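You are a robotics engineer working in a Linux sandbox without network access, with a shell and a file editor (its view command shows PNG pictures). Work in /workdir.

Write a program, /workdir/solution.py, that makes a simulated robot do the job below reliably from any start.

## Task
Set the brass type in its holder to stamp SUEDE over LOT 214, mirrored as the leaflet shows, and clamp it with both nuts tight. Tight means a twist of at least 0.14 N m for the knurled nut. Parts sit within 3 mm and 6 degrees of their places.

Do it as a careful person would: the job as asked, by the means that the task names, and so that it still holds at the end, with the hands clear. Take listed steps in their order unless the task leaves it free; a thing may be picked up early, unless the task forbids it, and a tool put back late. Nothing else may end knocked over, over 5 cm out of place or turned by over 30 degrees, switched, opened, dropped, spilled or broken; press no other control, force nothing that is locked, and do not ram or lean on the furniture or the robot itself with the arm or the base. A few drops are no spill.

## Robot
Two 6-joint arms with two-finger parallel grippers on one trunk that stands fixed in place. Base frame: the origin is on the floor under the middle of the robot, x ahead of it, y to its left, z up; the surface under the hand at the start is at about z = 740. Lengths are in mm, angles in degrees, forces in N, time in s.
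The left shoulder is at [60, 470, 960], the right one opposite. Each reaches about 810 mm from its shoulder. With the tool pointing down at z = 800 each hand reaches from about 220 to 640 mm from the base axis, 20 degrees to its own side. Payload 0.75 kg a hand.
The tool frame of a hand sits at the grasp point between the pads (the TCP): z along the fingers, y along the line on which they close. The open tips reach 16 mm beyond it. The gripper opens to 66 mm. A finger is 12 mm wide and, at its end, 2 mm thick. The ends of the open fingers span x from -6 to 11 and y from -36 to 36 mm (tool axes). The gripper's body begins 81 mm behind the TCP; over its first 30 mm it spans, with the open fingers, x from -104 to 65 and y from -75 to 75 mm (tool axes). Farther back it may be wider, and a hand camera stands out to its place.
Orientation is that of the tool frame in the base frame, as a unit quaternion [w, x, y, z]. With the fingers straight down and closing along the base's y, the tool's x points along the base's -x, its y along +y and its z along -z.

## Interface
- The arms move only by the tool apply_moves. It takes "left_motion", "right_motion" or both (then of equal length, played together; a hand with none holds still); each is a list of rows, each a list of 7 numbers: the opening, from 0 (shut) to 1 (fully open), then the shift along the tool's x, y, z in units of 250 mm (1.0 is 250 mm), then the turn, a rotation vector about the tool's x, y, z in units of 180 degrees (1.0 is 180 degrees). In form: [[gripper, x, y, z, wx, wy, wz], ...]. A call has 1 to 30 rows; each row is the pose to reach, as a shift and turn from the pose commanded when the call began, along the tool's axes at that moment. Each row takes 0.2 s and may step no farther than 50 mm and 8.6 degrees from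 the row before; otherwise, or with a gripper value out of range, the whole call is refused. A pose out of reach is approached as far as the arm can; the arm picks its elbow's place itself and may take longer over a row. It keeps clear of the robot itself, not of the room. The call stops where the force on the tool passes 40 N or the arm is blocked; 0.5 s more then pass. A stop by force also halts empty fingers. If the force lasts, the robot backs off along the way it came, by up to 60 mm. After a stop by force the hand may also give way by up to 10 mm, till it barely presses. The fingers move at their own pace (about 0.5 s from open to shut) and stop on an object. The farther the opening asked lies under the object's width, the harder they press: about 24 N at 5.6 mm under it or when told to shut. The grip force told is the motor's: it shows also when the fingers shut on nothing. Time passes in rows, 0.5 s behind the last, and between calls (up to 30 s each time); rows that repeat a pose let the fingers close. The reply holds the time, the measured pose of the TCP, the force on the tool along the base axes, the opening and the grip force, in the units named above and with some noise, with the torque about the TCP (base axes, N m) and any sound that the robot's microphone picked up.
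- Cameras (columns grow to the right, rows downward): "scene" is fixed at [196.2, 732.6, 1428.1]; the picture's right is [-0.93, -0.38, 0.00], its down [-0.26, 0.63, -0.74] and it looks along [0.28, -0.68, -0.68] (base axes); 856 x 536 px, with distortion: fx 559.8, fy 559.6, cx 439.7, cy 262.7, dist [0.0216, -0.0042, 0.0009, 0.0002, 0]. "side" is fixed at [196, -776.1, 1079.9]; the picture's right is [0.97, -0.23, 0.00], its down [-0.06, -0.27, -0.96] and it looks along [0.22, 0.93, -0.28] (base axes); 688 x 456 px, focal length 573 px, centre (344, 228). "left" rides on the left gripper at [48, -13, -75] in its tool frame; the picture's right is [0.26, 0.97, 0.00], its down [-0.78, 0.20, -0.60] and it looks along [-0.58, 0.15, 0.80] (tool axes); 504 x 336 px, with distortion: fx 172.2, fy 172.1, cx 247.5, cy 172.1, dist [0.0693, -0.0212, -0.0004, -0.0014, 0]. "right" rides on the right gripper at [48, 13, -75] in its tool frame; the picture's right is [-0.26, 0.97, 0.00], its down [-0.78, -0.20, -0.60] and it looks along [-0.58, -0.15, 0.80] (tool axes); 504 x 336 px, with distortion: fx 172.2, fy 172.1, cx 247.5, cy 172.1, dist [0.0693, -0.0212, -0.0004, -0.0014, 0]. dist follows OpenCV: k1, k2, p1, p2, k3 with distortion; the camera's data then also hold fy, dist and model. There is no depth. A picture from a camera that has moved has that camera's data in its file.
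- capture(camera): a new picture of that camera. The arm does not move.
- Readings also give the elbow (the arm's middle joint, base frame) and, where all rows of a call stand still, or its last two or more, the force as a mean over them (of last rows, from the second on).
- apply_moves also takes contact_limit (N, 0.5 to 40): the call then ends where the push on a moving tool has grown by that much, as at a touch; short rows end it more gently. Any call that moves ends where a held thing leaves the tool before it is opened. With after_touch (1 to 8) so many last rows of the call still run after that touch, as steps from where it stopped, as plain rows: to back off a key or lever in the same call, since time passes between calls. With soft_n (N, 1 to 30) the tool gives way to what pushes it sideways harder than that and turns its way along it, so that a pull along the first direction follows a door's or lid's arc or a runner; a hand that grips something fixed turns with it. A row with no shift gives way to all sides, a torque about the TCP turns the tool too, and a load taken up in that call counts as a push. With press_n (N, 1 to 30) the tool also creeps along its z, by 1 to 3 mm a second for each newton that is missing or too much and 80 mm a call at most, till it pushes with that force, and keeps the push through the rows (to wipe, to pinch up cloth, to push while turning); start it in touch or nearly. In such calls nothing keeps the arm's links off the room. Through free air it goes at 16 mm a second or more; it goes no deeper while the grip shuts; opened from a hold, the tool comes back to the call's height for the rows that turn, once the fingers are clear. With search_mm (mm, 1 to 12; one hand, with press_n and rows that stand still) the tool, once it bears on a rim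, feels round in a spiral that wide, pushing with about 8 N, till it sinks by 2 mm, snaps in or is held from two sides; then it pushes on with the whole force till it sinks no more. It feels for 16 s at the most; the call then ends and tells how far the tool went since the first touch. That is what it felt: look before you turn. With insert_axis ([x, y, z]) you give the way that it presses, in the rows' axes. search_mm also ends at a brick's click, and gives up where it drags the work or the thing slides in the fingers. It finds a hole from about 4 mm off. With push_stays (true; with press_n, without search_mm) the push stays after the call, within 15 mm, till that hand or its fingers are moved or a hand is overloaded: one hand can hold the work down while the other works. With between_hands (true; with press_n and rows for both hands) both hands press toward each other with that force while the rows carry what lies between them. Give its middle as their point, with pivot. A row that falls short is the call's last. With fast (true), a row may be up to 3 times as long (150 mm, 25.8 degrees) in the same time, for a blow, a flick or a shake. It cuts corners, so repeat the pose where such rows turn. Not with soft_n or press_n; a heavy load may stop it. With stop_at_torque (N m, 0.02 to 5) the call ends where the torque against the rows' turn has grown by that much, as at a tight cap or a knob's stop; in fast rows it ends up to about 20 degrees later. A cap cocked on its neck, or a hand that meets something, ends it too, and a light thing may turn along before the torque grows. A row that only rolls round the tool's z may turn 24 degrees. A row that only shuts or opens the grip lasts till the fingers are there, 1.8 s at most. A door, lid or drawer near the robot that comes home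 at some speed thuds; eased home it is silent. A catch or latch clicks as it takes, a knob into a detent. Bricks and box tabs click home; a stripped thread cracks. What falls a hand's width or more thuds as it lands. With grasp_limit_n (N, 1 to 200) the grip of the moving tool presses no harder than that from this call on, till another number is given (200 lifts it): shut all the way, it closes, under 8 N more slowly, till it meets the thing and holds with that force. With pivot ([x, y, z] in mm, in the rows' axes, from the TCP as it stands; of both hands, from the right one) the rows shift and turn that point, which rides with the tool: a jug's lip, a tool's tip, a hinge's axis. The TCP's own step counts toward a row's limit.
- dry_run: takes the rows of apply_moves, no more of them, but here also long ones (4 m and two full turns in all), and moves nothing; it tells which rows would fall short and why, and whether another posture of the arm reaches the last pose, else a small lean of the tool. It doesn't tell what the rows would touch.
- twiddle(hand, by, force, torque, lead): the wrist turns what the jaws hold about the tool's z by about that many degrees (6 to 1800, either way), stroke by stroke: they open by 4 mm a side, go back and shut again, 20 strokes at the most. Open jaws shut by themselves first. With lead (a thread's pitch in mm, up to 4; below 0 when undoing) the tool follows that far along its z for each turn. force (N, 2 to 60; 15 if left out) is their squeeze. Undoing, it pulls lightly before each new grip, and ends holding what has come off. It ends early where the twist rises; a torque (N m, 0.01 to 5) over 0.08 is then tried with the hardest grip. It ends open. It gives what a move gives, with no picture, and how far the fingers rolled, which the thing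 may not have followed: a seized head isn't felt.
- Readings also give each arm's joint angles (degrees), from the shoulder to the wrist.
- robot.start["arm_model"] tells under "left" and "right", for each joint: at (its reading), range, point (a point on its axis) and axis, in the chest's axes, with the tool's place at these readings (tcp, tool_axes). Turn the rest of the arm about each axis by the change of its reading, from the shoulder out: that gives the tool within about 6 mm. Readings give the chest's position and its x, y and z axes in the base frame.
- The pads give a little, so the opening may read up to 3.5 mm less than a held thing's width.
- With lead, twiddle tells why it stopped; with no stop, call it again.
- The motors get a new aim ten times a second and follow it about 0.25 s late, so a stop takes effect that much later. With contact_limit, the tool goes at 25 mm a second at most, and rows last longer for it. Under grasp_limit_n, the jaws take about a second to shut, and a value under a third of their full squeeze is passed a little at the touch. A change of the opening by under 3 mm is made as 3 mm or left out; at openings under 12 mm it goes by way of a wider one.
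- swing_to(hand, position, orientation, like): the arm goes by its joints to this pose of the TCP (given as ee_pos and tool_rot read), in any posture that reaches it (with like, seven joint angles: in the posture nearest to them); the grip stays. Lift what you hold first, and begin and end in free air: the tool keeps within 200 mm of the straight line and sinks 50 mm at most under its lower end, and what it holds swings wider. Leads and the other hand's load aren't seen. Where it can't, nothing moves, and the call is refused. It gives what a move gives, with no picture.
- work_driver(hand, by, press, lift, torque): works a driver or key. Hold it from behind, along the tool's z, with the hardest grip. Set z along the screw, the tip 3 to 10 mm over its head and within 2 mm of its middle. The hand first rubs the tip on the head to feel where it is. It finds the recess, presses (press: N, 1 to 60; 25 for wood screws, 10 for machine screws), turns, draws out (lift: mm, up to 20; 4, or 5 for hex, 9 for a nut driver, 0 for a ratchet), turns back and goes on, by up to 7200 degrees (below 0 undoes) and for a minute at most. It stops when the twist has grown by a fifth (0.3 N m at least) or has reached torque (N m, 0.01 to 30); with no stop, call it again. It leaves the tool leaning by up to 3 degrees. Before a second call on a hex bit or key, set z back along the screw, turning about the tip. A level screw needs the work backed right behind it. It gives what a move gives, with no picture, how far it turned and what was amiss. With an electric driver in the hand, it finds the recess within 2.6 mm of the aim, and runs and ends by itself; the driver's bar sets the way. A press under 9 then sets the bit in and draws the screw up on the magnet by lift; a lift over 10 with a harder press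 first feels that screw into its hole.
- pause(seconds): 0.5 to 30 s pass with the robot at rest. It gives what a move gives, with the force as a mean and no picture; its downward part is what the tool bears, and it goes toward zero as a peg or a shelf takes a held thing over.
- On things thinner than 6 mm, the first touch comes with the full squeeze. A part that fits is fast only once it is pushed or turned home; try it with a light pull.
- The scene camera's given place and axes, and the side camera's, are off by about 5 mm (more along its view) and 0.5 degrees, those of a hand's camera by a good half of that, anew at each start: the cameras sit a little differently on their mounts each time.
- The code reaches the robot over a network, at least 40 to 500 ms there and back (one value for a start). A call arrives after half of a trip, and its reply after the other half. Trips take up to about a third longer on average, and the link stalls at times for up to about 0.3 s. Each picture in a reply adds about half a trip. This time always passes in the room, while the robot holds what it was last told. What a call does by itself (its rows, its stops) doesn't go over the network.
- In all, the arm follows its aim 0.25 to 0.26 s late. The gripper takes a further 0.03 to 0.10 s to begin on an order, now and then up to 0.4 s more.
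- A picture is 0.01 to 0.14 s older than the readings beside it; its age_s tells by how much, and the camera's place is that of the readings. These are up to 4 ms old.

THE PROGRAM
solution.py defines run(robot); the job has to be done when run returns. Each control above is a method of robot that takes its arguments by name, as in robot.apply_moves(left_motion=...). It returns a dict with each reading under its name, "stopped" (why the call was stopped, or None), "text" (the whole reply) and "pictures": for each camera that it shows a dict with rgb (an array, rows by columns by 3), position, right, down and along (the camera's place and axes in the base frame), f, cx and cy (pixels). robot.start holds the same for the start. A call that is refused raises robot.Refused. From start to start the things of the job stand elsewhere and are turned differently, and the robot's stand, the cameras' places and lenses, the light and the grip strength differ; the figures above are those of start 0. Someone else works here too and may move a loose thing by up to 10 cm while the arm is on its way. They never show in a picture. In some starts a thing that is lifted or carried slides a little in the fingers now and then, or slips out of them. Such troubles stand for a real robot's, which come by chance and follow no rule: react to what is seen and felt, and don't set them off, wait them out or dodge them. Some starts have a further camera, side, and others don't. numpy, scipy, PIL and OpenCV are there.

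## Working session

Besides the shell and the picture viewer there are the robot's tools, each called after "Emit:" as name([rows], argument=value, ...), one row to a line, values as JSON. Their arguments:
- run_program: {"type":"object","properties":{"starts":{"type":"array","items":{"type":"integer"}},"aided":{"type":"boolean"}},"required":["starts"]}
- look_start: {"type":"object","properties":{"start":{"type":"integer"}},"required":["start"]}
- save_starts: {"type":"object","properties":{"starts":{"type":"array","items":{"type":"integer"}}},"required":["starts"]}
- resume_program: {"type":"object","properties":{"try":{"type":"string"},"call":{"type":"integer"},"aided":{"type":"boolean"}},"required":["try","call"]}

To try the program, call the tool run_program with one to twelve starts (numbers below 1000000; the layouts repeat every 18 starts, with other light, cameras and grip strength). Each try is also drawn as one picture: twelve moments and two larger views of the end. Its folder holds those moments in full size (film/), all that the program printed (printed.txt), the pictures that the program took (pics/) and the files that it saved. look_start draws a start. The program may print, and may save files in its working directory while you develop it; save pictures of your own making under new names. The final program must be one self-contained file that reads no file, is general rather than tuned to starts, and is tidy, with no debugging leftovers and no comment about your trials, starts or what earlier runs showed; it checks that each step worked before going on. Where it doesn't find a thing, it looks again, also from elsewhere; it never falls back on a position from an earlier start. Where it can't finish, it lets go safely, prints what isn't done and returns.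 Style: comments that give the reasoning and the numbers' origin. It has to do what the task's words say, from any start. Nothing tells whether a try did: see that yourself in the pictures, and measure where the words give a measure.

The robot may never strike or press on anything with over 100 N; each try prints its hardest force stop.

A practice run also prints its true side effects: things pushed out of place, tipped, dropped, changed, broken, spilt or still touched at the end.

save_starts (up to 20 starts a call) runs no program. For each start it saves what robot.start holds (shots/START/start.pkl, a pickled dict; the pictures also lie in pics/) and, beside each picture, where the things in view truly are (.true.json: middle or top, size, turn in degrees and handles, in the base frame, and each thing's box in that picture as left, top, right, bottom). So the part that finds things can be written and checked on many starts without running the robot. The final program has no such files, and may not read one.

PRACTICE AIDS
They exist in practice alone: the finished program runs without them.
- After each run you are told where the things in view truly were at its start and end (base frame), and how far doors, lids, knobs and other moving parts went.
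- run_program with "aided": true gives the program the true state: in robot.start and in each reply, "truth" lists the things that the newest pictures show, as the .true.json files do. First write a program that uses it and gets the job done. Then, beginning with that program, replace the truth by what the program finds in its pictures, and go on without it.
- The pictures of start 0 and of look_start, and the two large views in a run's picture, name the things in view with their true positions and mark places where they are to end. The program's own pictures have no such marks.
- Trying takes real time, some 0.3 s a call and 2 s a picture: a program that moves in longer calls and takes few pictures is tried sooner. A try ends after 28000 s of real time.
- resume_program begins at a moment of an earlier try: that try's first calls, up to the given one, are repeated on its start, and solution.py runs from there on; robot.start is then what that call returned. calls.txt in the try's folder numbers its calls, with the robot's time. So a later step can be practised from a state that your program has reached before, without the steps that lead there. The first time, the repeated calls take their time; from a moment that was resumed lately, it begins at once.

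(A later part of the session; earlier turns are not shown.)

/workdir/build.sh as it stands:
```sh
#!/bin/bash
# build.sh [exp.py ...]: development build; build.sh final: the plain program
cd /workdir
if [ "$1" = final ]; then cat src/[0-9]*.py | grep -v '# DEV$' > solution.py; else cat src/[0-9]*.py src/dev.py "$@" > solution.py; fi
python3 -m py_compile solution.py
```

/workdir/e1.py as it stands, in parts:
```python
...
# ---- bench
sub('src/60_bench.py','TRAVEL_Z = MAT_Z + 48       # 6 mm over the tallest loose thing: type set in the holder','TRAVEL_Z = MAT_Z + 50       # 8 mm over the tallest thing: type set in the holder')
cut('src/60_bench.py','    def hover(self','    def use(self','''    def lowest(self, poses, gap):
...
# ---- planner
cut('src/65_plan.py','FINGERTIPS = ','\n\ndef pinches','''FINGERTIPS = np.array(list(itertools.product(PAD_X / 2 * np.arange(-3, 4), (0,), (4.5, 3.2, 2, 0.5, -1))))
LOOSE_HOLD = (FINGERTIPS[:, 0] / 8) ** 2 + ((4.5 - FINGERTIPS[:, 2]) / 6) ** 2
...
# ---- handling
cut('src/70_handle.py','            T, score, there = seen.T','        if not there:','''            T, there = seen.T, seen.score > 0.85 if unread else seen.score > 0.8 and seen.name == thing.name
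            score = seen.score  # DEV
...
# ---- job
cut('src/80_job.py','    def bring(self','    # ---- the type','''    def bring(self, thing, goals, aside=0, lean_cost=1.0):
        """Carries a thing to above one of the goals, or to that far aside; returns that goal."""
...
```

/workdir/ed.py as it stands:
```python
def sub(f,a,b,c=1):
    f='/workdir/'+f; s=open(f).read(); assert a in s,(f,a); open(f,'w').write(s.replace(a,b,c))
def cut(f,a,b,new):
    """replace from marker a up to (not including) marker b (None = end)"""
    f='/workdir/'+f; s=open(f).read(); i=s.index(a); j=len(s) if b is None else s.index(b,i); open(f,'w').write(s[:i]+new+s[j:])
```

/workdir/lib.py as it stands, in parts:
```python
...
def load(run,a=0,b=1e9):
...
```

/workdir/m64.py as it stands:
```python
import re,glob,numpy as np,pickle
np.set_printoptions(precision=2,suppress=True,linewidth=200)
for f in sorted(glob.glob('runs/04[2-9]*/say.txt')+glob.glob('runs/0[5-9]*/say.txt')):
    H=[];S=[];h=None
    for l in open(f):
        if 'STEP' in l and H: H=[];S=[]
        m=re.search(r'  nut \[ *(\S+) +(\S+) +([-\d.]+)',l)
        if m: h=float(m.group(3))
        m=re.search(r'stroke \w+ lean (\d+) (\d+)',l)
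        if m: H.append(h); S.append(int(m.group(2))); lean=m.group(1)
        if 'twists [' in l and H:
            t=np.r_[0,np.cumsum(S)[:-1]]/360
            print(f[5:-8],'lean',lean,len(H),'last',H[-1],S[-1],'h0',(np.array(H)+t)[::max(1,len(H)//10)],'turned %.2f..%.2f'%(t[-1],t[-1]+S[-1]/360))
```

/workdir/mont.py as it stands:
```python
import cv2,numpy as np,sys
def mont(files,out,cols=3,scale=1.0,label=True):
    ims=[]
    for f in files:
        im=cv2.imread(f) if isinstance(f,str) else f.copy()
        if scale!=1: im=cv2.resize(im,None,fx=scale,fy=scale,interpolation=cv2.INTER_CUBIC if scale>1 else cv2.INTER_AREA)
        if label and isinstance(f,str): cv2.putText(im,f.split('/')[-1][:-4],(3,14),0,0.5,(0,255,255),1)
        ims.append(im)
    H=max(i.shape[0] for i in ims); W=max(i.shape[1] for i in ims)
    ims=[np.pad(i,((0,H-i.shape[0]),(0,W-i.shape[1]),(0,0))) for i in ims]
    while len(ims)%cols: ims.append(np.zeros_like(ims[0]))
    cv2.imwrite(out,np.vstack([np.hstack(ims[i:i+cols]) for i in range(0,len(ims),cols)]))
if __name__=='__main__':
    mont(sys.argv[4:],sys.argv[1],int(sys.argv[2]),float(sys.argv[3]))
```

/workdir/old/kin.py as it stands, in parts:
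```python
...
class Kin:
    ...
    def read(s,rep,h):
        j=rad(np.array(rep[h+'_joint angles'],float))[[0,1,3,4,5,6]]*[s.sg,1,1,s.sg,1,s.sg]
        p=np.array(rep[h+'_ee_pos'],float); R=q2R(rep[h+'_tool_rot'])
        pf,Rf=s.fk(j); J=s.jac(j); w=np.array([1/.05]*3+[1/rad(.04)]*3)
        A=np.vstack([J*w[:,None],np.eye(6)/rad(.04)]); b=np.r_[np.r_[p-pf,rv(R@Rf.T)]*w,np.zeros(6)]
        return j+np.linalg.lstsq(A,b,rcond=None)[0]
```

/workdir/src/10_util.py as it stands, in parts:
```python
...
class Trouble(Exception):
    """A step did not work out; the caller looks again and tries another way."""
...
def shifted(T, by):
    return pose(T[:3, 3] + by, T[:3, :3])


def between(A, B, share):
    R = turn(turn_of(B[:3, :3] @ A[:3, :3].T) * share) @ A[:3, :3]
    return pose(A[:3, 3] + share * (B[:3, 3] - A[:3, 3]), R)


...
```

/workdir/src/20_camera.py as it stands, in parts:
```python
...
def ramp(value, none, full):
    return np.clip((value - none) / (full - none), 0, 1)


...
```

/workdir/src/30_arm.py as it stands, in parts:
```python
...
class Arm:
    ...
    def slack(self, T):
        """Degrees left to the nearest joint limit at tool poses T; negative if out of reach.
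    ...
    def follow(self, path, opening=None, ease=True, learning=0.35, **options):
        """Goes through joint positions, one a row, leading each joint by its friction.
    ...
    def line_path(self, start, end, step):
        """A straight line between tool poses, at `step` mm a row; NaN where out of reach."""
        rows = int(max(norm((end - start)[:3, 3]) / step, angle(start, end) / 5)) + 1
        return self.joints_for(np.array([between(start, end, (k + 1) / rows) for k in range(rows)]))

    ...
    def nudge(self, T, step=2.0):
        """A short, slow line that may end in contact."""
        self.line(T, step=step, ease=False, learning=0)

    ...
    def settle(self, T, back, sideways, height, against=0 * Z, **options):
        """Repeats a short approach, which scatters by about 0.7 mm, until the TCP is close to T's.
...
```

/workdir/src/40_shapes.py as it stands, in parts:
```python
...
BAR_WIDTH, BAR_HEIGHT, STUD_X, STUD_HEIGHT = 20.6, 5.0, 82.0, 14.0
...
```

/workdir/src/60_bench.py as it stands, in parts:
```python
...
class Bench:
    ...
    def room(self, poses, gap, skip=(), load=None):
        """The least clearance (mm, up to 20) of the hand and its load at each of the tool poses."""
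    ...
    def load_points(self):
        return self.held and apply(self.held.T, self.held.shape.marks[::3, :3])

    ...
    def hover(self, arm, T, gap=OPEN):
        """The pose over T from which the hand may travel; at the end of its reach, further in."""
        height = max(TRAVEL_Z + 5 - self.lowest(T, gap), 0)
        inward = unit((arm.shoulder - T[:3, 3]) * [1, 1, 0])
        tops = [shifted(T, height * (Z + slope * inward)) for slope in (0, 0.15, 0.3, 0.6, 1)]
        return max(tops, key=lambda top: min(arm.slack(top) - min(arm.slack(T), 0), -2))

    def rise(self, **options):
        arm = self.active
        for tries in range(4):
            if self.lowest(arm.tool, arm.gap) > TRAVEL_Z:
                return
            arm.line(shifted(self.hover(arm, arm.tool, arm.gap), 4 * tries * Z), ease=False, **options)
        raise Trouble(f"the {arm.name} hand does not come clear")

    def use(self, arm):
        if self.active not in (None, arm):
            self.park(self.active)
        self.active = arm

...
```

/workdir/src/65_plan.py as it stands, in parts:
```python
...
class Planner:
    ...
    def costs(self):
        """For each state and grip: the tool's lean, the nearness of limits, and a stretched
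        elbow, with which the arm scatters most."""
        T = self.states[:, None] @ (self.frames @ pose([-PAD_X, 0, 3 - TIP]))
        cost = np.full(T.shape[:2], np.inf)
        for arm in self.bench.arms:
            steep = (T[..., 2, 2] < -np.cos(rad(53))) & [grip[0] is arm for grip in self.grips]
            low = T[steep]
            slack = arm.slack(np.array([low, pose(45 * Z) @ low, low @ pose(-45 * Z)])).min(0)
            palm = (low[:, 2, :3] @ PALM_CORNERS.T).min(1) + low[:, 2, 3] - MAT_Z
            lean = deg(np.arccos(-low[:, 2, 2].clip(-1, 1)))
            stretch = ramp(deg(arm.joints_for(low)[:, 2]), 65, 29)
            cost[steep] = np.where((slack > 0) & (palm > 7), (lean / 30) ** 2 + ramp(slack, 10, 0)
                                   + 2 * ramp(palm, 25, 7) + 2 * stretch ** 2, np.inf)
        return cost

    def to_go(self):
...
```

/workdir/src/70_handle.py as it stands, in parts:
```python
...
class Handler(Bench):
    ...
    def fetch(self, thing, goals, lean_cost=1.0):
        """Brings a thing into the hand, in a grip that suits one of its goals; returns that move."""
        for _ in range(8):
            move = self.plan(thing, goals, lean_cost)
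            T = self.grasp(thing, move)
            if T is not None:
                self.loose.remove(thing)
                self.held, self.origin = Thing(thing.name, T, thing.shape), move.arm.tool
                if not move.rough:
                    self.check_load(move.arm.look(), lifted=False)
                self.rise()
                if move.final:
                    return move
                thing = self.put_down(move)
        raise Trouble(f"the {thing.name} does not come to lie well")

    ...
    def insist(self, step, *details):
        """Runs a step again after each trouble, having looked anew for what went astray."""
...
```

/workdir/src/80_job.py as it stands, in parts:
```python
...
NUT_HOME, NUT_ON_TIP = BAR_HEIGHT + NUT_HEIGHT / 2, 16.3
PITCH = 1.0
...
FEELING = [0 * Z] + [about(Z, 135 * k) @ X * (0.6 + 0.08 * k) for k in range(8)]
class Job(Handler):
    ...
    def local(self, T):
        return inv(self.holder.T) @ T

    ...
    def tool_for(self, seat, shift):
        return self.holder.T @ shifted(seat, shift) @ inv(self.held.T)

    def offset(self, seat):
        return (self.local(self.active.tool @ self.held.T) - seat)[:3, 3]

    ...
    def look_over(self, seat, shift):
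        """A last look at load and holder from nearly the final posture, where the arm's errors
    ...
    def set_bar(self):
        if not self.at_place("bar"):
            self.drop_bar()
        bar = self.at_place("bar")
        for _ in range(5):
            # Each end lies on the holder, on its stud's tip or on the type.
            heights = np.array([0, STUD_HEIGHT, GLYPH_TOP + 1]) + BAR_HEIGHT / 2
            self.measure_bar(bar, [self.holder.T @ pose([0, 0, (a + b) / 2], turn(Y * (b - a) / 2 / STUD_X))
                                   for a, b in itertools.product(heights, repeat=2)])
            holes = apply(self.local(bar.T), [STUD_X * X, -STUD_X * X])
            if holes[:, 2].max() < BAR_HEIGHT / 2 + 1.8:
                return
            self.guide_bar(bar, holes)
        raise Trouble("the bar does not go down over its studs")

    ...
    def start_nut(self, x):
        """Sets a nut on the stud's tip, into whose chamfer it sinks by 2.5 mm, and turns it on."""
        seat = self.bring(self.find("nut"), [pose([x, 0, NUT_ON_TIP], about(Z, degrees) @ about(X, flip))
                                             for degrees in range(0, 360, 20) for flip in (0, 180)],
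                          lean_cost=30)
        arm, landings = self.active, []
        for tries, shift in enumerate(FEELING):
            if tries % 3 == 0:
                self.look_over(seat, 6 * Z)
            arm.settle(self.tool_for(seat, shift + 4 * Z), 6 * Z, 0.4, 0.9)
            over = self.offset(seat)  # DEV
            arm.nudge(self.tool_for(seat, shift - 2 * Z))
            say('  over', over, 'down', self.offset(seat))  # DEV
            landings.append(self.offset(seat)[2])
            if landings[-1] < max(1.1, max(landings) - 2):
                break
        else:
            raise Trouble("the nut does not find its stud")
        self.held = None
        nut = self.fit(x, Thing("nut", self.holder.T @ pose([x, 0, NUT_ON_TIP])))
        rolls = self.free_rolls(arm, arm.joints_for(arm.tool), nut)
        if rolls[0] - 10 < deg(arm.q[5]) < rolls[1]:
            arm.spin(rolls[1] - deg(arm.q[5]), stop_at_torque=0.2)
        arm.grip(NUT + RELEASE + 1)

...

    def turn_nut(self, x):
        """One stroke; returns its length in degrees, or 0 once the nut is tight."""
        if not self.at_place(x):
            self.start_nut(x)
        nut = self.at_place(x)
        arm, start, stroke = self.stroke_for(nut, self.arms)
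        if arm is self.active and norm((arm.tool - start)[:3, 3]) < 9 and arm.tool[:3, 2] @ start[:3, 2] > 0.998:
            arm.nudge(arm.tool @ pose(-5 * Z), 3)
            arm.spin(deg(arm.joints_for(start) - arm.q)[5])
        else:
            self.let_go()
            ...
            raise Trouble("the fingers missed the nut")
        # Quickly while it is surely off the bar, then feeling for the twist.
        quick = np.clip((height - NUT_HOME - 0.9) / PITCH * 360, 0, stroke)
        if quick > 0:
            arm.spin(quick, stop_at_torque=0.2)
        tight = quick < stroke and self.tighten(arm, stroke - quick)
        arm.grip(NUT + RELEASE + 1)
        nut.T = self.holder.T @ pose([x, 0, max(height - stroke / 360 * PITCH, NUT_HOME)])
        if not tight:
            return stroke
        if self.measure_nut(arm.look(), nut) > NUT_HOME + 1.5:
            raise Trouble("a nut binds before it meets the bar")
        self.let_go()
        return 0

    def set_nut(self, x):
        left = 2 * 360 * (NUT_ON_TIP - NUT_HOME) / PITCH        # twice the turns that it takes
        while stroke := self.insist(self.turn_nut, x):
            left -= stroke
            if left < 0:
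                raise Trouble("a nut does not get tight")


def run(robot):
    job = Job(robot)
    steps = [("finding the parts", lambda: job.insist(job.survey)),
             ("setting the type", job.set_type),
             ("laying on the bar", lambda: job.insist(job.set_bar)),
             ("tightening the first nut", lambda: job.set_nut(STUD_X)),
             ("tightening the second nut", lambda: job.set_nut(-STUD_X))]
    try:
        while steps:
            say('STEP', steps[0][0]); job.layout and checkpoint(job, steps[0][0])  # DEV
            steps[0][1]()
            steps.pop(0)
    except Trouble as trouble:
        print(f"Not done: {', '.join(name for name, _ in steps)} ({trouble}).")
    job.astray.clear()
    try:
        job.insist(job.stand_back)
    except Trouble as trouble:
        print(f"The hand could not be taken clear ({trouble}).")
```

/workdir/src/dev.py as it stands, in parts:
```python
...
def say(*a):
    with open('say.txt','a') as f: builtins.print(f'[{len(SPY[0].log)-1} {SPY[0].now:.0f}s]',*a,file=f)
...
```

```bash
cd /workdir; python3 summ.py 051 | cut -c1-200; python3 m64.py | grep 051; ls runs/051_start35/film
```

```text
== 051_start11 [839 1661s] 
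   [252 581s] load E [-0. 0.37 1.9 ] [-0.18 -0.05 0.01] 0.47 gap 15.2 true[ 0. 0.59 -1.96] yaw -0 tilt 1/1
   [291 668s] load O [ 0. -0.32 1.92] [ 0.11 -0.01 0.05] 0.48 gap 15.0 true[ 0.84 0.23 -0.74] yaw 0 tilt 0/1
   [464 1036s]   bar [ 81.49   0.18   3.2  -82.51   0.3    2.02] 0.5 true[ 0.7   0.64 -0.43] yaw -0 tilt 1/0
   wists [0.11 0.1 0.13 0.05 0.15 0.12 0.12 0.13 0.18 0.2 0.27 0.3 ] 19.4
   s [-0.01 0.06 0.07 -0.01 0.07 0.12 0.12 0.21 0.16 0.22 0.28 0.29] 19.4
   min scores: load 0.30 holder 0.54 nut 0.40 | spots 30 grasps 20 overs 29 strokes 14
== 051_start14 [747 1448s] 
   [122 278s] load U [-0. 0.01 3.07] [-0.13 -0.21 0.13] 0.79 gap 15.2 true[ 0.31 -0.25 -0.32] yaw 0 tilt 0/2
   [254 538s] load O [ 0. -0.08 3.17] [ 0.2 -0.21 0. ] 0.7 gap 15.1 true[ 0.52 -0.62 0.69] yaw 0 tilt 0/2
   [297 621s] load spacer [0. 0.29 2.76] [-0.02 0.01 0. ] 0.67 gap 15.0 true[ 0.01 -0.92 -0.84] yaw 0 tilt 0/1
   [408 853s]   bar [ 81.41  -0.24   5.09 -82.56   0.24   1.94] 0.57 true[ 0.28 -0.6  -0.05] yaw 0 tilt 1/0
   [423 884s]   bar [ 81.08   0.63   2.6  -82.91   0.06   4.44] 0.47 true[-0.41 -0.44 -0.06] yaw 0 tilt 1/0
   [438 918s]   bar [ 82.11  -0.34   4.37 -81.89  -0.27   4.04] 0.57 true[0.07 0.19 0.59] yaw 0 tilt 2/0
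   [453 948s]   bar [ 82.28   0.23   3.91 -81.72   0.11   2.98] 0.5 true[-0.39 -0.18 -0.22] yaw 0 tilt 2/0
   wists [0.12 0.01 0.07 0.05 0. 0.14 0.05 0.15 0.14 0.25 0.27 0.29] 19.5
   ] twists [0. 0.07 0.06 0. 0.03 0.04 0.07 0.15 0.22 0.24 0.2 0.29] 19.5
   min scores: load 0.45 holder 0.55 nut 0.44 | spots 33 grasps 21 overs 23 strokes 13
== 051_start15 [743 1384s] 
   [430 864s]   bar [ 81.63   0.34   2.42 -82.37  -0.21   3.75] 0.53 true[ 0.3   0.29 -0.42] yaw 0 tilt 1/0
   ists [ 0.09 0.07 0.06 0.08 -0. 0.1 0.04 0.19 0.22 0.22 0.24 0.23] 19.4
   ts [ 0.17 0.01 0.17 0.03 0.04 0.16 0.02 0.12 -0.01 0.3 0.29 0.24] 19.4
   min scores: load 0.40 holder 0.56 nut 0.42 | spots 32 grasps 20 overs 19 strokes 12
== 051_start16 [747 1617s] 
   [400 954s]   bar [ 84.65  -0.35  16.62 -79.35   0.04  16.93] 0.65 true[-0.71 -0.72 -0.78] yaw -0 tilt 1/0
   [415 990s]   bar [ 81.36   0.36   3.27 -82.64  -0.94   3.28] 0.53 true[ 0.01 -0.59 -0.28] yaw -1 tilt 0/0
   wists [0.08 0.12 0.04 0.15 0.08 0.14 0.1 0.18 0.2 0.19 0.28 0.27] 19.4
   ists [0.02 0.07 0.05 0.09 0.08 0.12 0.15 0.19 0.18 0.21 0.3 0.29] 19.2
   min scores: load 0.43 holder 0.54 nut 0.45 | spots 32 grasps 18 overs 17 strokes 14
== 051_start35 [1304 2454s] 
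   [487 1096s]   bar [ 82.5    0.37   2.63 -81.49  -0.43   4.12] 0.57 true[ 0.27  0.44 -0.05] yaw 0 tilt 1/0
   wists [ 0.06 0.06 0.1 -0. 0.03 0.1 0.06 0.15 0.18 0.19 0.23 0.29] 19.6
   tightening the se | [705 1508s] TROUBLE the nut does not find its stud
   tightening the se | [776 1656s] TROUBLE the nut does not find its stud
   s] twists [0. 0. 0. 0.29 0.29 0.31 0.23 0.31 0.35 0.33 0.26 0.21] 20.0
   min scores: load 0.39 holder 0.50 nut 0.41 | spots 41 grasps 26 overs 39 strokes 58
051_start11 lean 0 7 last 9.49 320 h0 [15.03 15.17 15.19 15.31 15.44 15.12 14.82] turned 5.33..6.22
051_start11 lean 2 7 last 10.0 320 h0 [15.02 14.84 15.07 15.12 15.33 15.13 15.33] turned 5.33..6.22
051_start14 lean 0 7 last 9.83 320 h0 [15.33 15.31 15.26 15.29 15.38 15.35 15.16] turned 5.33..6.22
051_start14 lean 0 6 last 11.21 320 h0 [15.25 15.05 15.07 15.09 15.32 15.65] turned 4.44..5.33
051_start15 lean 0 6 last 10.41 320 h0 [14.35 14.36 14.45 14.59 15.01 14.85] turned 4.44..5.33
051_start15 lean 0 6 last 10.54 320 h0 [15.15 15.11 15.15 15.16 15.42 14.98] turned 4.44..5.33
051_start16 lean 0 7 last 9.78 320 h0 [15.35 15.29 15.32 15.34 15.27 15.28 15.11] turned 5.33..6.22
051_start16 lean 0 7 last 10.58 320 h0 [15.45 15.53 15.48 15.66 15.93 16.4  15.91] turned 5.33..6.22
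051_start35 lean 0 7 last 9.99 320 h0 [15.31 15.13 15.24 15.28 15.53 15.6  15.32] turned 5.33..6.22
051_start35 lean 19 51 last 9.09 40 h0 [15.72 15.5  15.49 15.34 15.11 14.99 14.94 14.85 14.67 14.43 14.63] turned 5.54..5.66
00_0s.png
01_57s.png
02_122s.png
03_215s.png
04_340s.png
05_533s.png
06_860s.png
07_1064s.png
08_1313s.png
09_1620s.png
10_1996s.png
11_2454s.png
```

```bash
cd /workdir && awk -F'[][ ]' '$2>=640 && $2<=850' runs/051_start35/say.txt | grep -v "slide\|holder" | cut -c1-170; cat tw.py; tail -22 runs/051_start35/say.txt | grep -v holder | cut -c1-170
```

```text
[644 1377s]   twists [ 0.06  0.06  0.1  -0.    0.03  0.1   0.06  0.15  0.18  0.19  0.23  0.29] 19.6
[646 1379s]   nut [81.86 -0.1   9.09] 0.41 true[ 0.65 -0.56 -1.51] yaw -28 tilt 0/0
[647 1381s] STEP tightening the second nut
[650 1393s]   confirm nut [ 0.18  0.37 -0.01] 0.58 True true[ 0.77 -0.26  0.46] yaw -68 tilt 0/0
[653 1401s]   grasp nut right lean 23 width 22.0 gap 19.6 final True [-0.06  0.63  0.3 ]
[654 1401s]   load nut [ 0.   -0.1   0.03] [ 0.   -0.01 -0.  ] 0.57 gap 19.6 true[ 0.78 -0.45 -0.88] yaw -80 tilt 0/1
[657 1408s]   load nut [ 0.33 -0.23 -0.02] [-0.02  0.   -0.01] 0.6 gap 19.6 true[ 0.18  0.6  -0.92] yaw -80 tilt 0/1
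[659 1411s]   load nut [-0.    0.04 -0.02] [-0.    0.01 -0.  ] 0.57 gap 19.6 true[ 1.11 -0.07 -0.63] yaw -80 tilt 0/1
[662 1418s]   over [-0.03  0.32  3.85] down [ 1.14 -1.12  2.72]
[666 1426s]   over [ 0.74 -0.33  4.43] down [ 2.98 -1.45  2.75]
[672 1440s]   over [-0.74  0.22  4.08] down [ 0.23 -1.    2.3 ]
[674 1442s]   load nut [-0.09 -0.09 -0.01] [ 0.  0. -0.] 0.55 gap 19.6 true[ 1.01  0.21 -1.18] yaw -79 tilt 0/2
[681 1458s]   over [-0.01 -0.55  4.21] down [ 1.87 -2.54  2.33]
[685 1467s]   over [0.36 0.5  4.01] down [ 1.61 -0.16  2.41]
[692 1482s]   over [-0.79  0.05  4.14] down [-0.4  -0.55  1.44]
[694 1485s]   load nut [-0.02  0.04 -0.01] [ 0.01  0.   -0.  ] 0.55 gap 19.6 true[ 0.41 -0.24 -1.22] yaw -79 tilt 0/3
[701 1500s]   over [ 0.54 -0.86  3.  ] down [ 2.48 -2.72  2.59]
[703 1504s]   over [0.1  0.82 3.91] down [ 2.02 -0.73  2.7 ]
[705 1508s]   over [-0.71 -0.66  4.07] down [-0.36 -1.05  1.98]
[705 1508s] TROUBLE the nut does not find its stud
[725 1549s]   spot nut [ 384.65 -172.27] ('nut', array([ 384.04, -172.77,  744.49]), 0, np.float64(0.64))
[725 1549s]   spot nut [ 476.65 -200.27] False
[725 1549s]   spot nut [ 383.95 -173.75] False
[727 1556s]   confirm nut [-0.04  0.66 -0.  ] 0.57 True true[0.77 0.45 0.48] yaw 83 tilt 0/0
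[731 1566s]   grasp nut right lean 22 width 22.0 gap 19.6 final True [0.24 0.43 0.4 ]
[732 1566s]   load nut [-0.08 -0.16  0.01] [ 0.01 -0.02  0.01] 0.57 gap 19.6 true[ 0.3  -0.53 -1.04] yaw 87 tilt 0/1
[735 1572s]   load nut [ 0.54 -0.1  -0.03] [-0.  0.  0.] 0.63 gap 19.6 true[ 0.59  0.04 -1.18] yaw 87 tilt 0/1
[737 1575s]   load nut [ 0.22 -0.01 -0.02] [-0.02  0.01 -0.01] 0.57 gap 19.6 true[ 0.8  -0.05 -0.98] yaw 87 tilt 0/1
[739 1579s]   over [-0.2  -0.02  4.44] down [ 1.8  -1.91  2.49]
[745 1592s]   over [0.62 0.05 3.94] down [ 2.34 -1.35  2.38]
[752 1608s]   over [-0.36  0.01  4.89] down [ 0.38 -0.59  2.34]
[754 1610s]   load nut [-0.26 -0.03 -0.02] [0.01 0.01 0.01] 0.55 gap 19.6 true[ 0.86  0.51 -0.7 ] yaw 87 tilt 0/1
[756 1615s]   over [ 0.18 -0.98  4.12] down [ 1.08 -1.93  2.26]
[761 1626s]   over [0.71 0.76 4.06] down [ 2.39 -0.86  2.3 ]
[764 1632s]   over [-0.77 -0.35  4.  ] down [ 0.48 -1.27  2.43]
[766 1635s]   load nut [ 0.03 -0.06 -0.02] [-0.01  0.01 -0.  ] 0.55 gap 19.6 true[ 1.04  0.09 -0.79] yaw 87 tilt 0/1
[770 1644s]   over [ 0.48 -0.66  4.48] down [ 3.15 -2.39  2.42]
[774 1652s]   over [-0.27  1.08  4.19] down [2.09 0.37 2.58]
[776 1656s]   over [-0.64 -0.82  3.78] down [ 0.27 -0.66  2.44]
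[776 1656s] TROUBLE the nut does not find its stud
[796 1697s]   spot nut [ 386.65 -170.27] ('nut', array([ 386.72, -171.2 ,  744.48]), 0, np.float64(0.65))
[796 1697s]   spot nut [ 460.65 -242.27] False
[796 1697s]   spot nut [ 478.65 -144.27] False
[796 1697s]   spot nut [ 385.39 -172.73] False
[798 1704s]   confirm nut [-0.43 -0.34 -0.  ] 0.42 True true[ 0.07 -0.98  0.48] yaw -45 tilt 0/0
[801 1712s]   grasp nut right lean 22 width 22.0 gap 20.7 final True [-0.17  0.12 -0.49]
[802 1712s]   load nut [-0.31 -0.27  0.02] [-0.   -0.01 -0.  ] 0.49 gap 20.7 true[ 1.19 -0.14 -1.26] yaw -45 tilt 0/0
[806 1723s]   load nut [ 0.44  0.02 -0.03] [-0.  0. -0.] 0.6 gap 20.7 true[ 0.33  0.49 -1.33] yaw -45 tilt 0/0
[808 1726s]   load nut [ 0.09 -0.06 -0.03] [-0.02  0.01 -0.01] 0.62 gap 20.7 true[ 1.03 -0.31 -0.41] yaw -45 tilt 0/0
[812 1735s]   over [ 0.04 -0.3   4.13] down [ 0.16 -1.25  1.62]
[815 1741s]   over [ 0.44 -0.18  3.76] down [ 2.13 -1.99  2.29]
[817 1745s]   over [-0.87  0.54  3.75] down [ 1.85 -0.9   2.38]
[819 1747s]   load nut [-0.1   0.07 -0.  ] [-0.01  0.01 -0.01] 0.58 gap 19.6 true[ 0.94  0.25 -0.77] yaw -34 tilt 0/5
[821 1752s]   over [-0.1  -0.67  4.47] down [ 1.03 -1.91  2.19]
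[823 1756s]   over [0.8  0.68 4.33] down [ 3.64 -1.19  2.3 ]
[825 1760s]   over [-1.22 -0.13  3.68] down [-0.78 -0.36 -0.6 ]
[831 1772s]   nut [-81.98  -0.12  15.72] 0.58 true[ 1.07  0.04 -0.79] yaw -53 tilt 0/0
[835 1785s]   stroke right lean 19 40 gap 20.9 [ 0.73 -0.92 12.66]
[840 1790s]   nut [-81.96  -0.07  15.48] 0.61 true[ 1.04  0.05 -1.03] yaw -6 tilt 0/0
[842 1796s]   stroke right lean 19 40 gap 20.9 [ 1.08 -1.3  11.86]
[847 1801s]   nut [-81.98  -0.13  15.45] 0.6 true[ 1.09  0.01 -0.05] yaw 39 tilt 0/0
[849 1807s]   stroke right lean 19 40 gap 20.9 [ 0.64 -1.15 12.01]
exec(open('/workdir/lib.py').read())
d=pickle.load(open(f'runs/{sys.argv[1]}/log.pkl','rb')); a=int(sys.argv[2]); row=[]
for i,(n,kw,rep) in enumerate(d['log']):
    if i<a or n!='apply_moves': continue
    h='left' if 'left_motion' in kw else 'right'; m=np.array(kw[h+'_motion'])
    w,x,y,z=rep[h+'_tool_rot']; tw=-np.dot(rep[h+'_moment'],Rotation.from_quat([x,y,z,w]).as_matrix()[:,2])
    if m[-1,0]==0 and abs(m[-1,1:6]).max()<1e-3:
        row.append(f"{m[-1,6]*180:.0f}:{tw*100:.0f}"+(f"/{rep[h+'_finger_gap']}" if len(sys.argv)>3 else '')); g=rep[h+'_grip_force']
    elif row:
        if len(row)>1: 
            th=rep.get('truth'); print(i,g,' '.join(row))
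        row=[]
[1221 2350s]   nut [-81.98   0.01   9.34] 0.49 true[ 0.92  0.2  -0.95] yaw 40 tilt 0/0
[1223 2356s]   stroke right lean 19 40 gap 19.8 [-0.85  0.17 11.61]
[1233 2365s]   twists 0.1 0.17 19.8
[1237 2370s]   nut [-81.97   0.04   9.22] 0.49 true[ 0.91  0.24 -1.07] yaw 90 tilt 0/0
[1239 2375s]   stroke right lean 19 40 gap 19.8 [-0.17 -0.25 10.81]
[1249 2385s]   twists 0.18 0.38 19.8
[1253 2389s]   nut [-81.99   0.03   9.13] 0.51 true[ 0.88  0.25 -1.15] yaw -53 tilt 0/0
[1255 2395s]   stroke right lean 20 36 gap 20.9 [-0.21  0.13 11.68]
[1264 2403s]   twists 0.13 0.32 19.8
[1268 2407s]   nut [-82.     0.01   9.13] 0.51 true[ 0.86  0.24 -1.15] yaw -50 tilt 0/0
[1270 2413s]   stroke right lean 19 40 gap 20.2 [-0.41 -0.03 11.21]
[1283 2426s]   twists 0.18 0.28 19.8
[1287 2430s]   nut [-81.97   0.02   9.09] 0.51 true[ 0.79  0.27 -1.19] yaw -49 tilt 0/0
[1289 2436s]   stroke right lean 19 40 gap 20.0 [-0.89  0.12 11.58]
[1298 2444s]   twists [0.   0.   0.   0.29 0.29 0.31 0.23 0.31 0.35 0.33 0.26 0.21] 20.0
[1300 2446s]   nut [-82.    -0.03   9.2 ] 0.48 true[ 0.82  0.47 -1.08] yaw -47 tilt 0/0
[1304 2454s] END cpu 76 MB 565
```

```bash
cd /workdir && python3 tw.py 051_start35 1150; for r in 044_start17 ; do python3 tw.py $r 330; done; python3 tw.py 050_start12 760 | head -12; python3 - <<'E'
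import pickle,glob
for f in sorted(glob.glob('/workdir/runs/0[45]*/log.pkl')):
    d=pickle.load(open(f,'rb')); g=[max(r.get('left_grip_force',0),r.get('right_grip_force',0)) for _,_,r in d['log']]
    if max(g)>10: print(f.split('/')[3],round(sorted(g)[-5]),end='; ')
E
```

```text
1159 26.1 7:-4 7:14 2:15 2:7 7:12 2:19 2:14 2:16 2:15
1175 26.0 0:1 7:7 7:13 2:13 2:14 2:17 2:6 7:16 2:18 2:9 7:12
1189 26.1 0:-3 7:-3 7:12 2:1 7:9 7:13 2:17 2:9 7:9
1202 25.7 0:-6 7:1 7:1 7:5 7:15 2:8 7:10 7:17
1218 26.0 0:-4 7:3 7:11 2:12 2:15 2:13 2:8 7:19 2:6 7:13 2:18
1234 26.4 0:-6 7:6 7:4 7:13 2:17 2:17 2:6 7:11 2:14 2:8 7:6
1250 26.6 0:-9 7:1 7:1 7:8 7:17 2:18 2:17 2:21 2:29 2:26 2:39
1265 26.3 0:-1 7:18 2:11 2:11 2:13 2:21 2:10 7:1 7:5 7:32
1284 25.8 0:-4 7:26 2:28 2:23 2:20 2:28 2:21 2:19 2:12 2:15 2:13 2:9 7:2 7:18
1299 26.1 0:-0 7:29 2:29 2:31 2:23 2:31 2:35 2:33 2:26 2:21
337 33.5 2:18 2:17 2:18 2:19 2:16 2:16 2:15
356 33.2 0:-1 7:10 7:10 2:14 2:6 7:17 2:18 2:20 2:20 2:20 2:23 2:20 2:23 2:17
375 33.2 0:-2 7:1 7:7 7:16 2:16 2:18 2:17 2:19 2:21 2:23 2:22 2:17 2:17 2:14
391 32.6 0:-6 7:5 7:10 2:4 7:12 2:10 7:19 2:20 2:19 2:20 2:19
412 33.0 0:-2 7:9 7:11 2:4 7:10 2:16 2:17 2:14 2:24 2:19 2:20 2:17 2:15 2:17
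431 32.7 0:-3 7:0 7:-2 7:14 2:19 2:14 2:13 2:17 2:17 2:17 2:21 2:17 2:17 2:16
450 32.9 0:-3 7:3 7:5 7:11 2:15 2:15 2:13 2:17 2:17 2:15 2:21 2:22 2:20 2:21
466 33.6 0:3 7:10 7:14 2:3 7:10 7:11 2:17 2:22 2:23 2:21 2:19
482 32.9 0:-2 7:5 7:15 2:16 2:18 2:17 2:19 2:8 7:3 7:15 2:14
492 33.2 0:-5 7:11 2:24 2:23 2:25
781 33.2 0:-5 7:5 7:-0 7:2 7:10 2:8 7:1 7:12 2:6 7:10 7:9 7:11 2:8 7:17 2:8 7:14 2:12 2:7
798 32.7 0:-4 7:6 7:-1 7:2 7:17 2:13 2:13 2:21 2:22 2:33 2:41 2:30
822 33.3 91:3 91:8
834 32.8 0:3 107:11 107:5 107:3
844 33.1 0:3 107:9 107:8 107:-2
856 32.6 0:4 107:6 107:6 107:-3
867 33.0 0:3 107:7 107:6 107:7
877 32.8 0:3 107:9 107:8 107:7
934 32.7 0:-2 36:6 7:12 2:7 7:4 7:-5 7:9 7:3 7:9 7:12 2:6 7:-1 7:7 7:6 7:9 7:10 7:2 7:9 7:11 2:8 7:9 7:6 7:7 7:0 7:7 7:5 7:10 2:9 7:1 7:4 7:11 2:8 7:11 2:7 7:9 7:11 2:12 2:8 7:3 7:0 7:14 2:10 7:11 2:6 7:-1 7:8 7:9 7:8 7:-1 7:7
964 32.8 0:2 7:2 7:4 7:3 7:11 2:5 7:9 7:10 7:11 2:3 7:10 2:4 7:8 7:8 7:12 2:21 2:12 2:21 2:17 2:25 2:25 2:30
042_start1 34; 042_start17 34; 042_start3 34; 042_start5 34; 043_start17 34; 044_start17 34; 045_start10 33; 045_start3 34; 045_start6 34; 045_start8 34; 048_start6 33; 049_start3 33; 050_start11 34; 050_start12 34; 050_start13 34; 050_start9 25; 051_start11 34; 051_start14 26; 051_start15 30; 051_start16 34; 051_start35 27; 
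```

```bash
cd /workdir && cat > m66.py <<'E'
exec(open('/workdir/lib.py').read())
for f in sorted(glob.glob('runs/04[25]*/log.pkl')+glob.glob('runs/05*/log.pkl')):
    d=pickle.load(open(f,'rb')); s=d['dump'].get('setting the type')
    if not s: continue
    x0=s['layout']['low'][0]
    print(f[5:-8],round(x0),'types',sum(t['name'] not in('nut','bar','spacer') for t in s['loose']),sorted(round(t['T'][0,3]-x0) for t in s['loose'] if t['name'] not in 'B7')[:9],'holder',round(s['holder']['T'][0,3]-x0))
E
python3 m66.py; python3 -c "
import cv2
a=cv2.imread('/workdir/shots/3/pics/000_scene.png'); import glob
print(glob.glob('/workdir/shots/3/pics/*png')); cv2.imwrite('/workdir/o.png',a[100:536,150:750])"
```

```text
042_start1 293 types 13 [39, 40, 56, 64, 106, 107, 134, 156, 238] holder 101
042_start17 344 types 13 [26, 40, 54, 59, 60, 82, 123, 168, 205] holder 135
042_start3 293 types 13 [24, 35, 38, 51, 51, 54, 62, 80, 93] holder 179
042_start5 293 types 13 [24, 46, 50, 53, 71, 107, 128, 131, 141] holder 182
045_start10 292 types 13 [39, 48, 68, 84, 98, 148, 170, 191, 256] holder 127
045_start3 293 types 13 [24, 34, 38, 51, 51, 54, 62, 80, 93] holder 179
045_start6 294 types 13 [26, 34, 36, 40, 44, 75, 141, 226, 256] holder 147
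045_start8 243 types 13 [34, 45, 45, 55, 90, 95, 117, 124, 183] holder 129
050_start11 293 types 13 [21, 57, 71, 90, 102, 135, 186, 193, 232] holder 108
050_start12 293 types 13 [27, 46, 60, 76, 84, 89, 139, 236, 257] holder 169
050_start13 243 types 13 [47, 61, 75, 110, 171, 227, 244, 261, 262] holder 164
050_start9 244 types 13 [22, 24, 29, 56, 70, 71, 74, 141, 227] holder 110
051_start11 292 types 13 [22, 59, 72, 91, 103, 136, 187, 194, 233] holder 109
051_start14 243 types 13 [21, 31, 32, 35, 36, 45, 46, 168, 228] holder 151
051_start15 294 types 13 [49, 56, 64, 72, 78, 87, 161, 202, 202] holder 148
051_start16 242 types 13 [18, 48, 82, 105, 118, 182, 183, 212, 238] holder 188
051_start35 343 types 13 [27, 41, 56, 60, 62, 83, 124, 169, 206] holder 136
['/workdir/shots/3/pics/000_scene.png', '/workdir/shots/3/pics/000_left.png', '/workdir/shots/3/pics/000_right.png', '/workdir/shots/3/pics/000_side.png']
```

View /workdir/o.png

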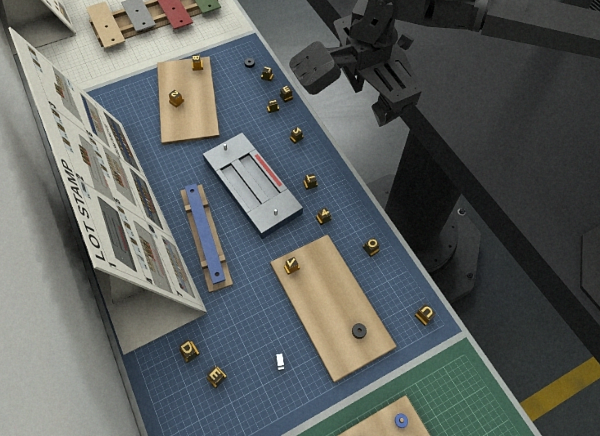

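```bash
cd /workdir && python3 - <<'E'
from ed import *
sub('src/60_bench.py','''    def use(self, arm):
''','''    def lift(self):
        """A piece tumbles for up to twice the height of its fall, so near the table's edge the
        load rises on a slant away from it, as far as the things behind it allow."""
        arm = self.active
        low, top = shifted(arm.tool, 12 * Z), self.hover(arm, arm.tool, arm.gap)
        inward = self.layout.low[0] + EDGE_ZONE - low[0, 3]
        for share, aside in itertools.product((1, 0.75, 0.5, 0.25), (0, 0.4, -0.4, 0.8, -0.8)) if inward > 10 else ():
            end = shifted(top, inward * share * (X + aside * Y))
            poses = np.array([between(low, end, s) for s in np.linspace(0.1, 1, 19)])
            if arm.slack(poses).min() > 0 and self.room(poses, arm.gap, load=self.load_points()).min() > 8:
                say('  slant', round(inward), share, aside)  # DEV
                arm.follow(np.vstack([arm.line_path(arm.tool, low, 5), arm.line_path(low, end, 14)]), ease=False)
                break
        self.rise()

    def use(self, arm):
''')
sub('src/60_bench.py','''STOCK =''','''EDGE_ZONE = 125             # twice the height of travel, from the mat's front edge
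STOCK =''')
sub('src/70_handle.py','''                self.rise()
                if move.final:''','''                self.lift()
                if move.final:''')
sub('src/65_plan.py','''        """For each state and grip: the tool's lean, the nearness of limits, and a stretched
        elbow, with which the arm scatters most."""''','''        """For each state and grip: the tool's lean, the nearness of limits and of the table's
        edge, and a stretched elbow, with which the arm scatters most."""''')
sub('src/65_plan.py','''2 * stretch ** 2, np.inf)
        return cost
''','''2 * stretch ** 2, np.inf)
        return cost + ramp(self.states[:, :1, 3] - self.bench.layout.low[0], EDGE_ZONE, 0) ** 2
''')
sub('src/80_job.py','''            if holes[:, 2].max() < BAR_HEIGHT / 2 + 1.8:
''','''            if holes[:, 2].max() < BAR_HEIGHT / 2 + 3.5:        # the heights scatter by 1 mm
''')
sub('src/80_job.py','''        arm, landings = self.active, []
        for tries, shift in enumerate(FEELING):
            if tries % 3 == 0:
                self.look_over(seat, 6 * Z)
            arm.settle(self.tool_for(seat, shift + 4 * Z), 6 * Z, 0.4, 0.9)
            over = self.offset(seat)  # DEV
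            arm.nudge(self.tool_for(seat, shift - 2 * Z))
            say('  over', over, 'down', self.offset(seat))  # DEV
''','''        arm, landings, veer = self.active, [], 0 * Z
        for tries, shift in enumerate(FEELING):
            if tries % 3 == 0:
                self.look_over(seat, 6 * Z)
            # A stretched arm veers aside as it presses; the middle of that way is aimed.
            arm.settle(self.tool_for(seat, shift - veer / 2 + 4 * Z), 6 * Z, 0.4, 0.9)
            over = self.offset(seat)
            arm.nudge(self.tool_for(seat, shift - veer / 2 - 2 * Z))
            veer = veer + ((self.offset(seat) - over) * [1, 1, 0] - veer) / (tries + 1)
            say('  over', over, 'down', self.offset(seat))  # DEV
''')
sub('src/80_job.py','''    def turn_nut(self, x):
        """One stroke; returns its length in degrees, or 0 once the nut is tight."""
''','''    def turn_nut(self, x, rolled):
        """One stroke; returns its length in degrees, or 0 once the nut is tight."""
''')
sub('src/80_job.py','''        if not tight:
            return stroke
''','''        if not (tight or rolled):
            return stroke
''')
cut('src/80_job.py','    def set_nut(self, x):','def run(robot):','''    def set_nut(self, x):
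        """Weak pads may roll round a seated nut before the twist says tight. That too takes over
        0.2 N m, and it is certain once they have gone round twice with the nut down on the bar."""
        total = seated = 0
        while stroke := self.insist(self.turn_nut, x, seated > 720):
            total += stroke
            seated = (seated + stroke) * (self.local(self.placed[x].T)[2, 3] < NUT_HOME + 0.1)
            if total > 2 * 360 * (NUT_ON_TIP - NUT_HOME) / PITCH:
                raise Trouble("a nut does not get tight")


''')
E
./build.sh
```

```text
(no output)
```

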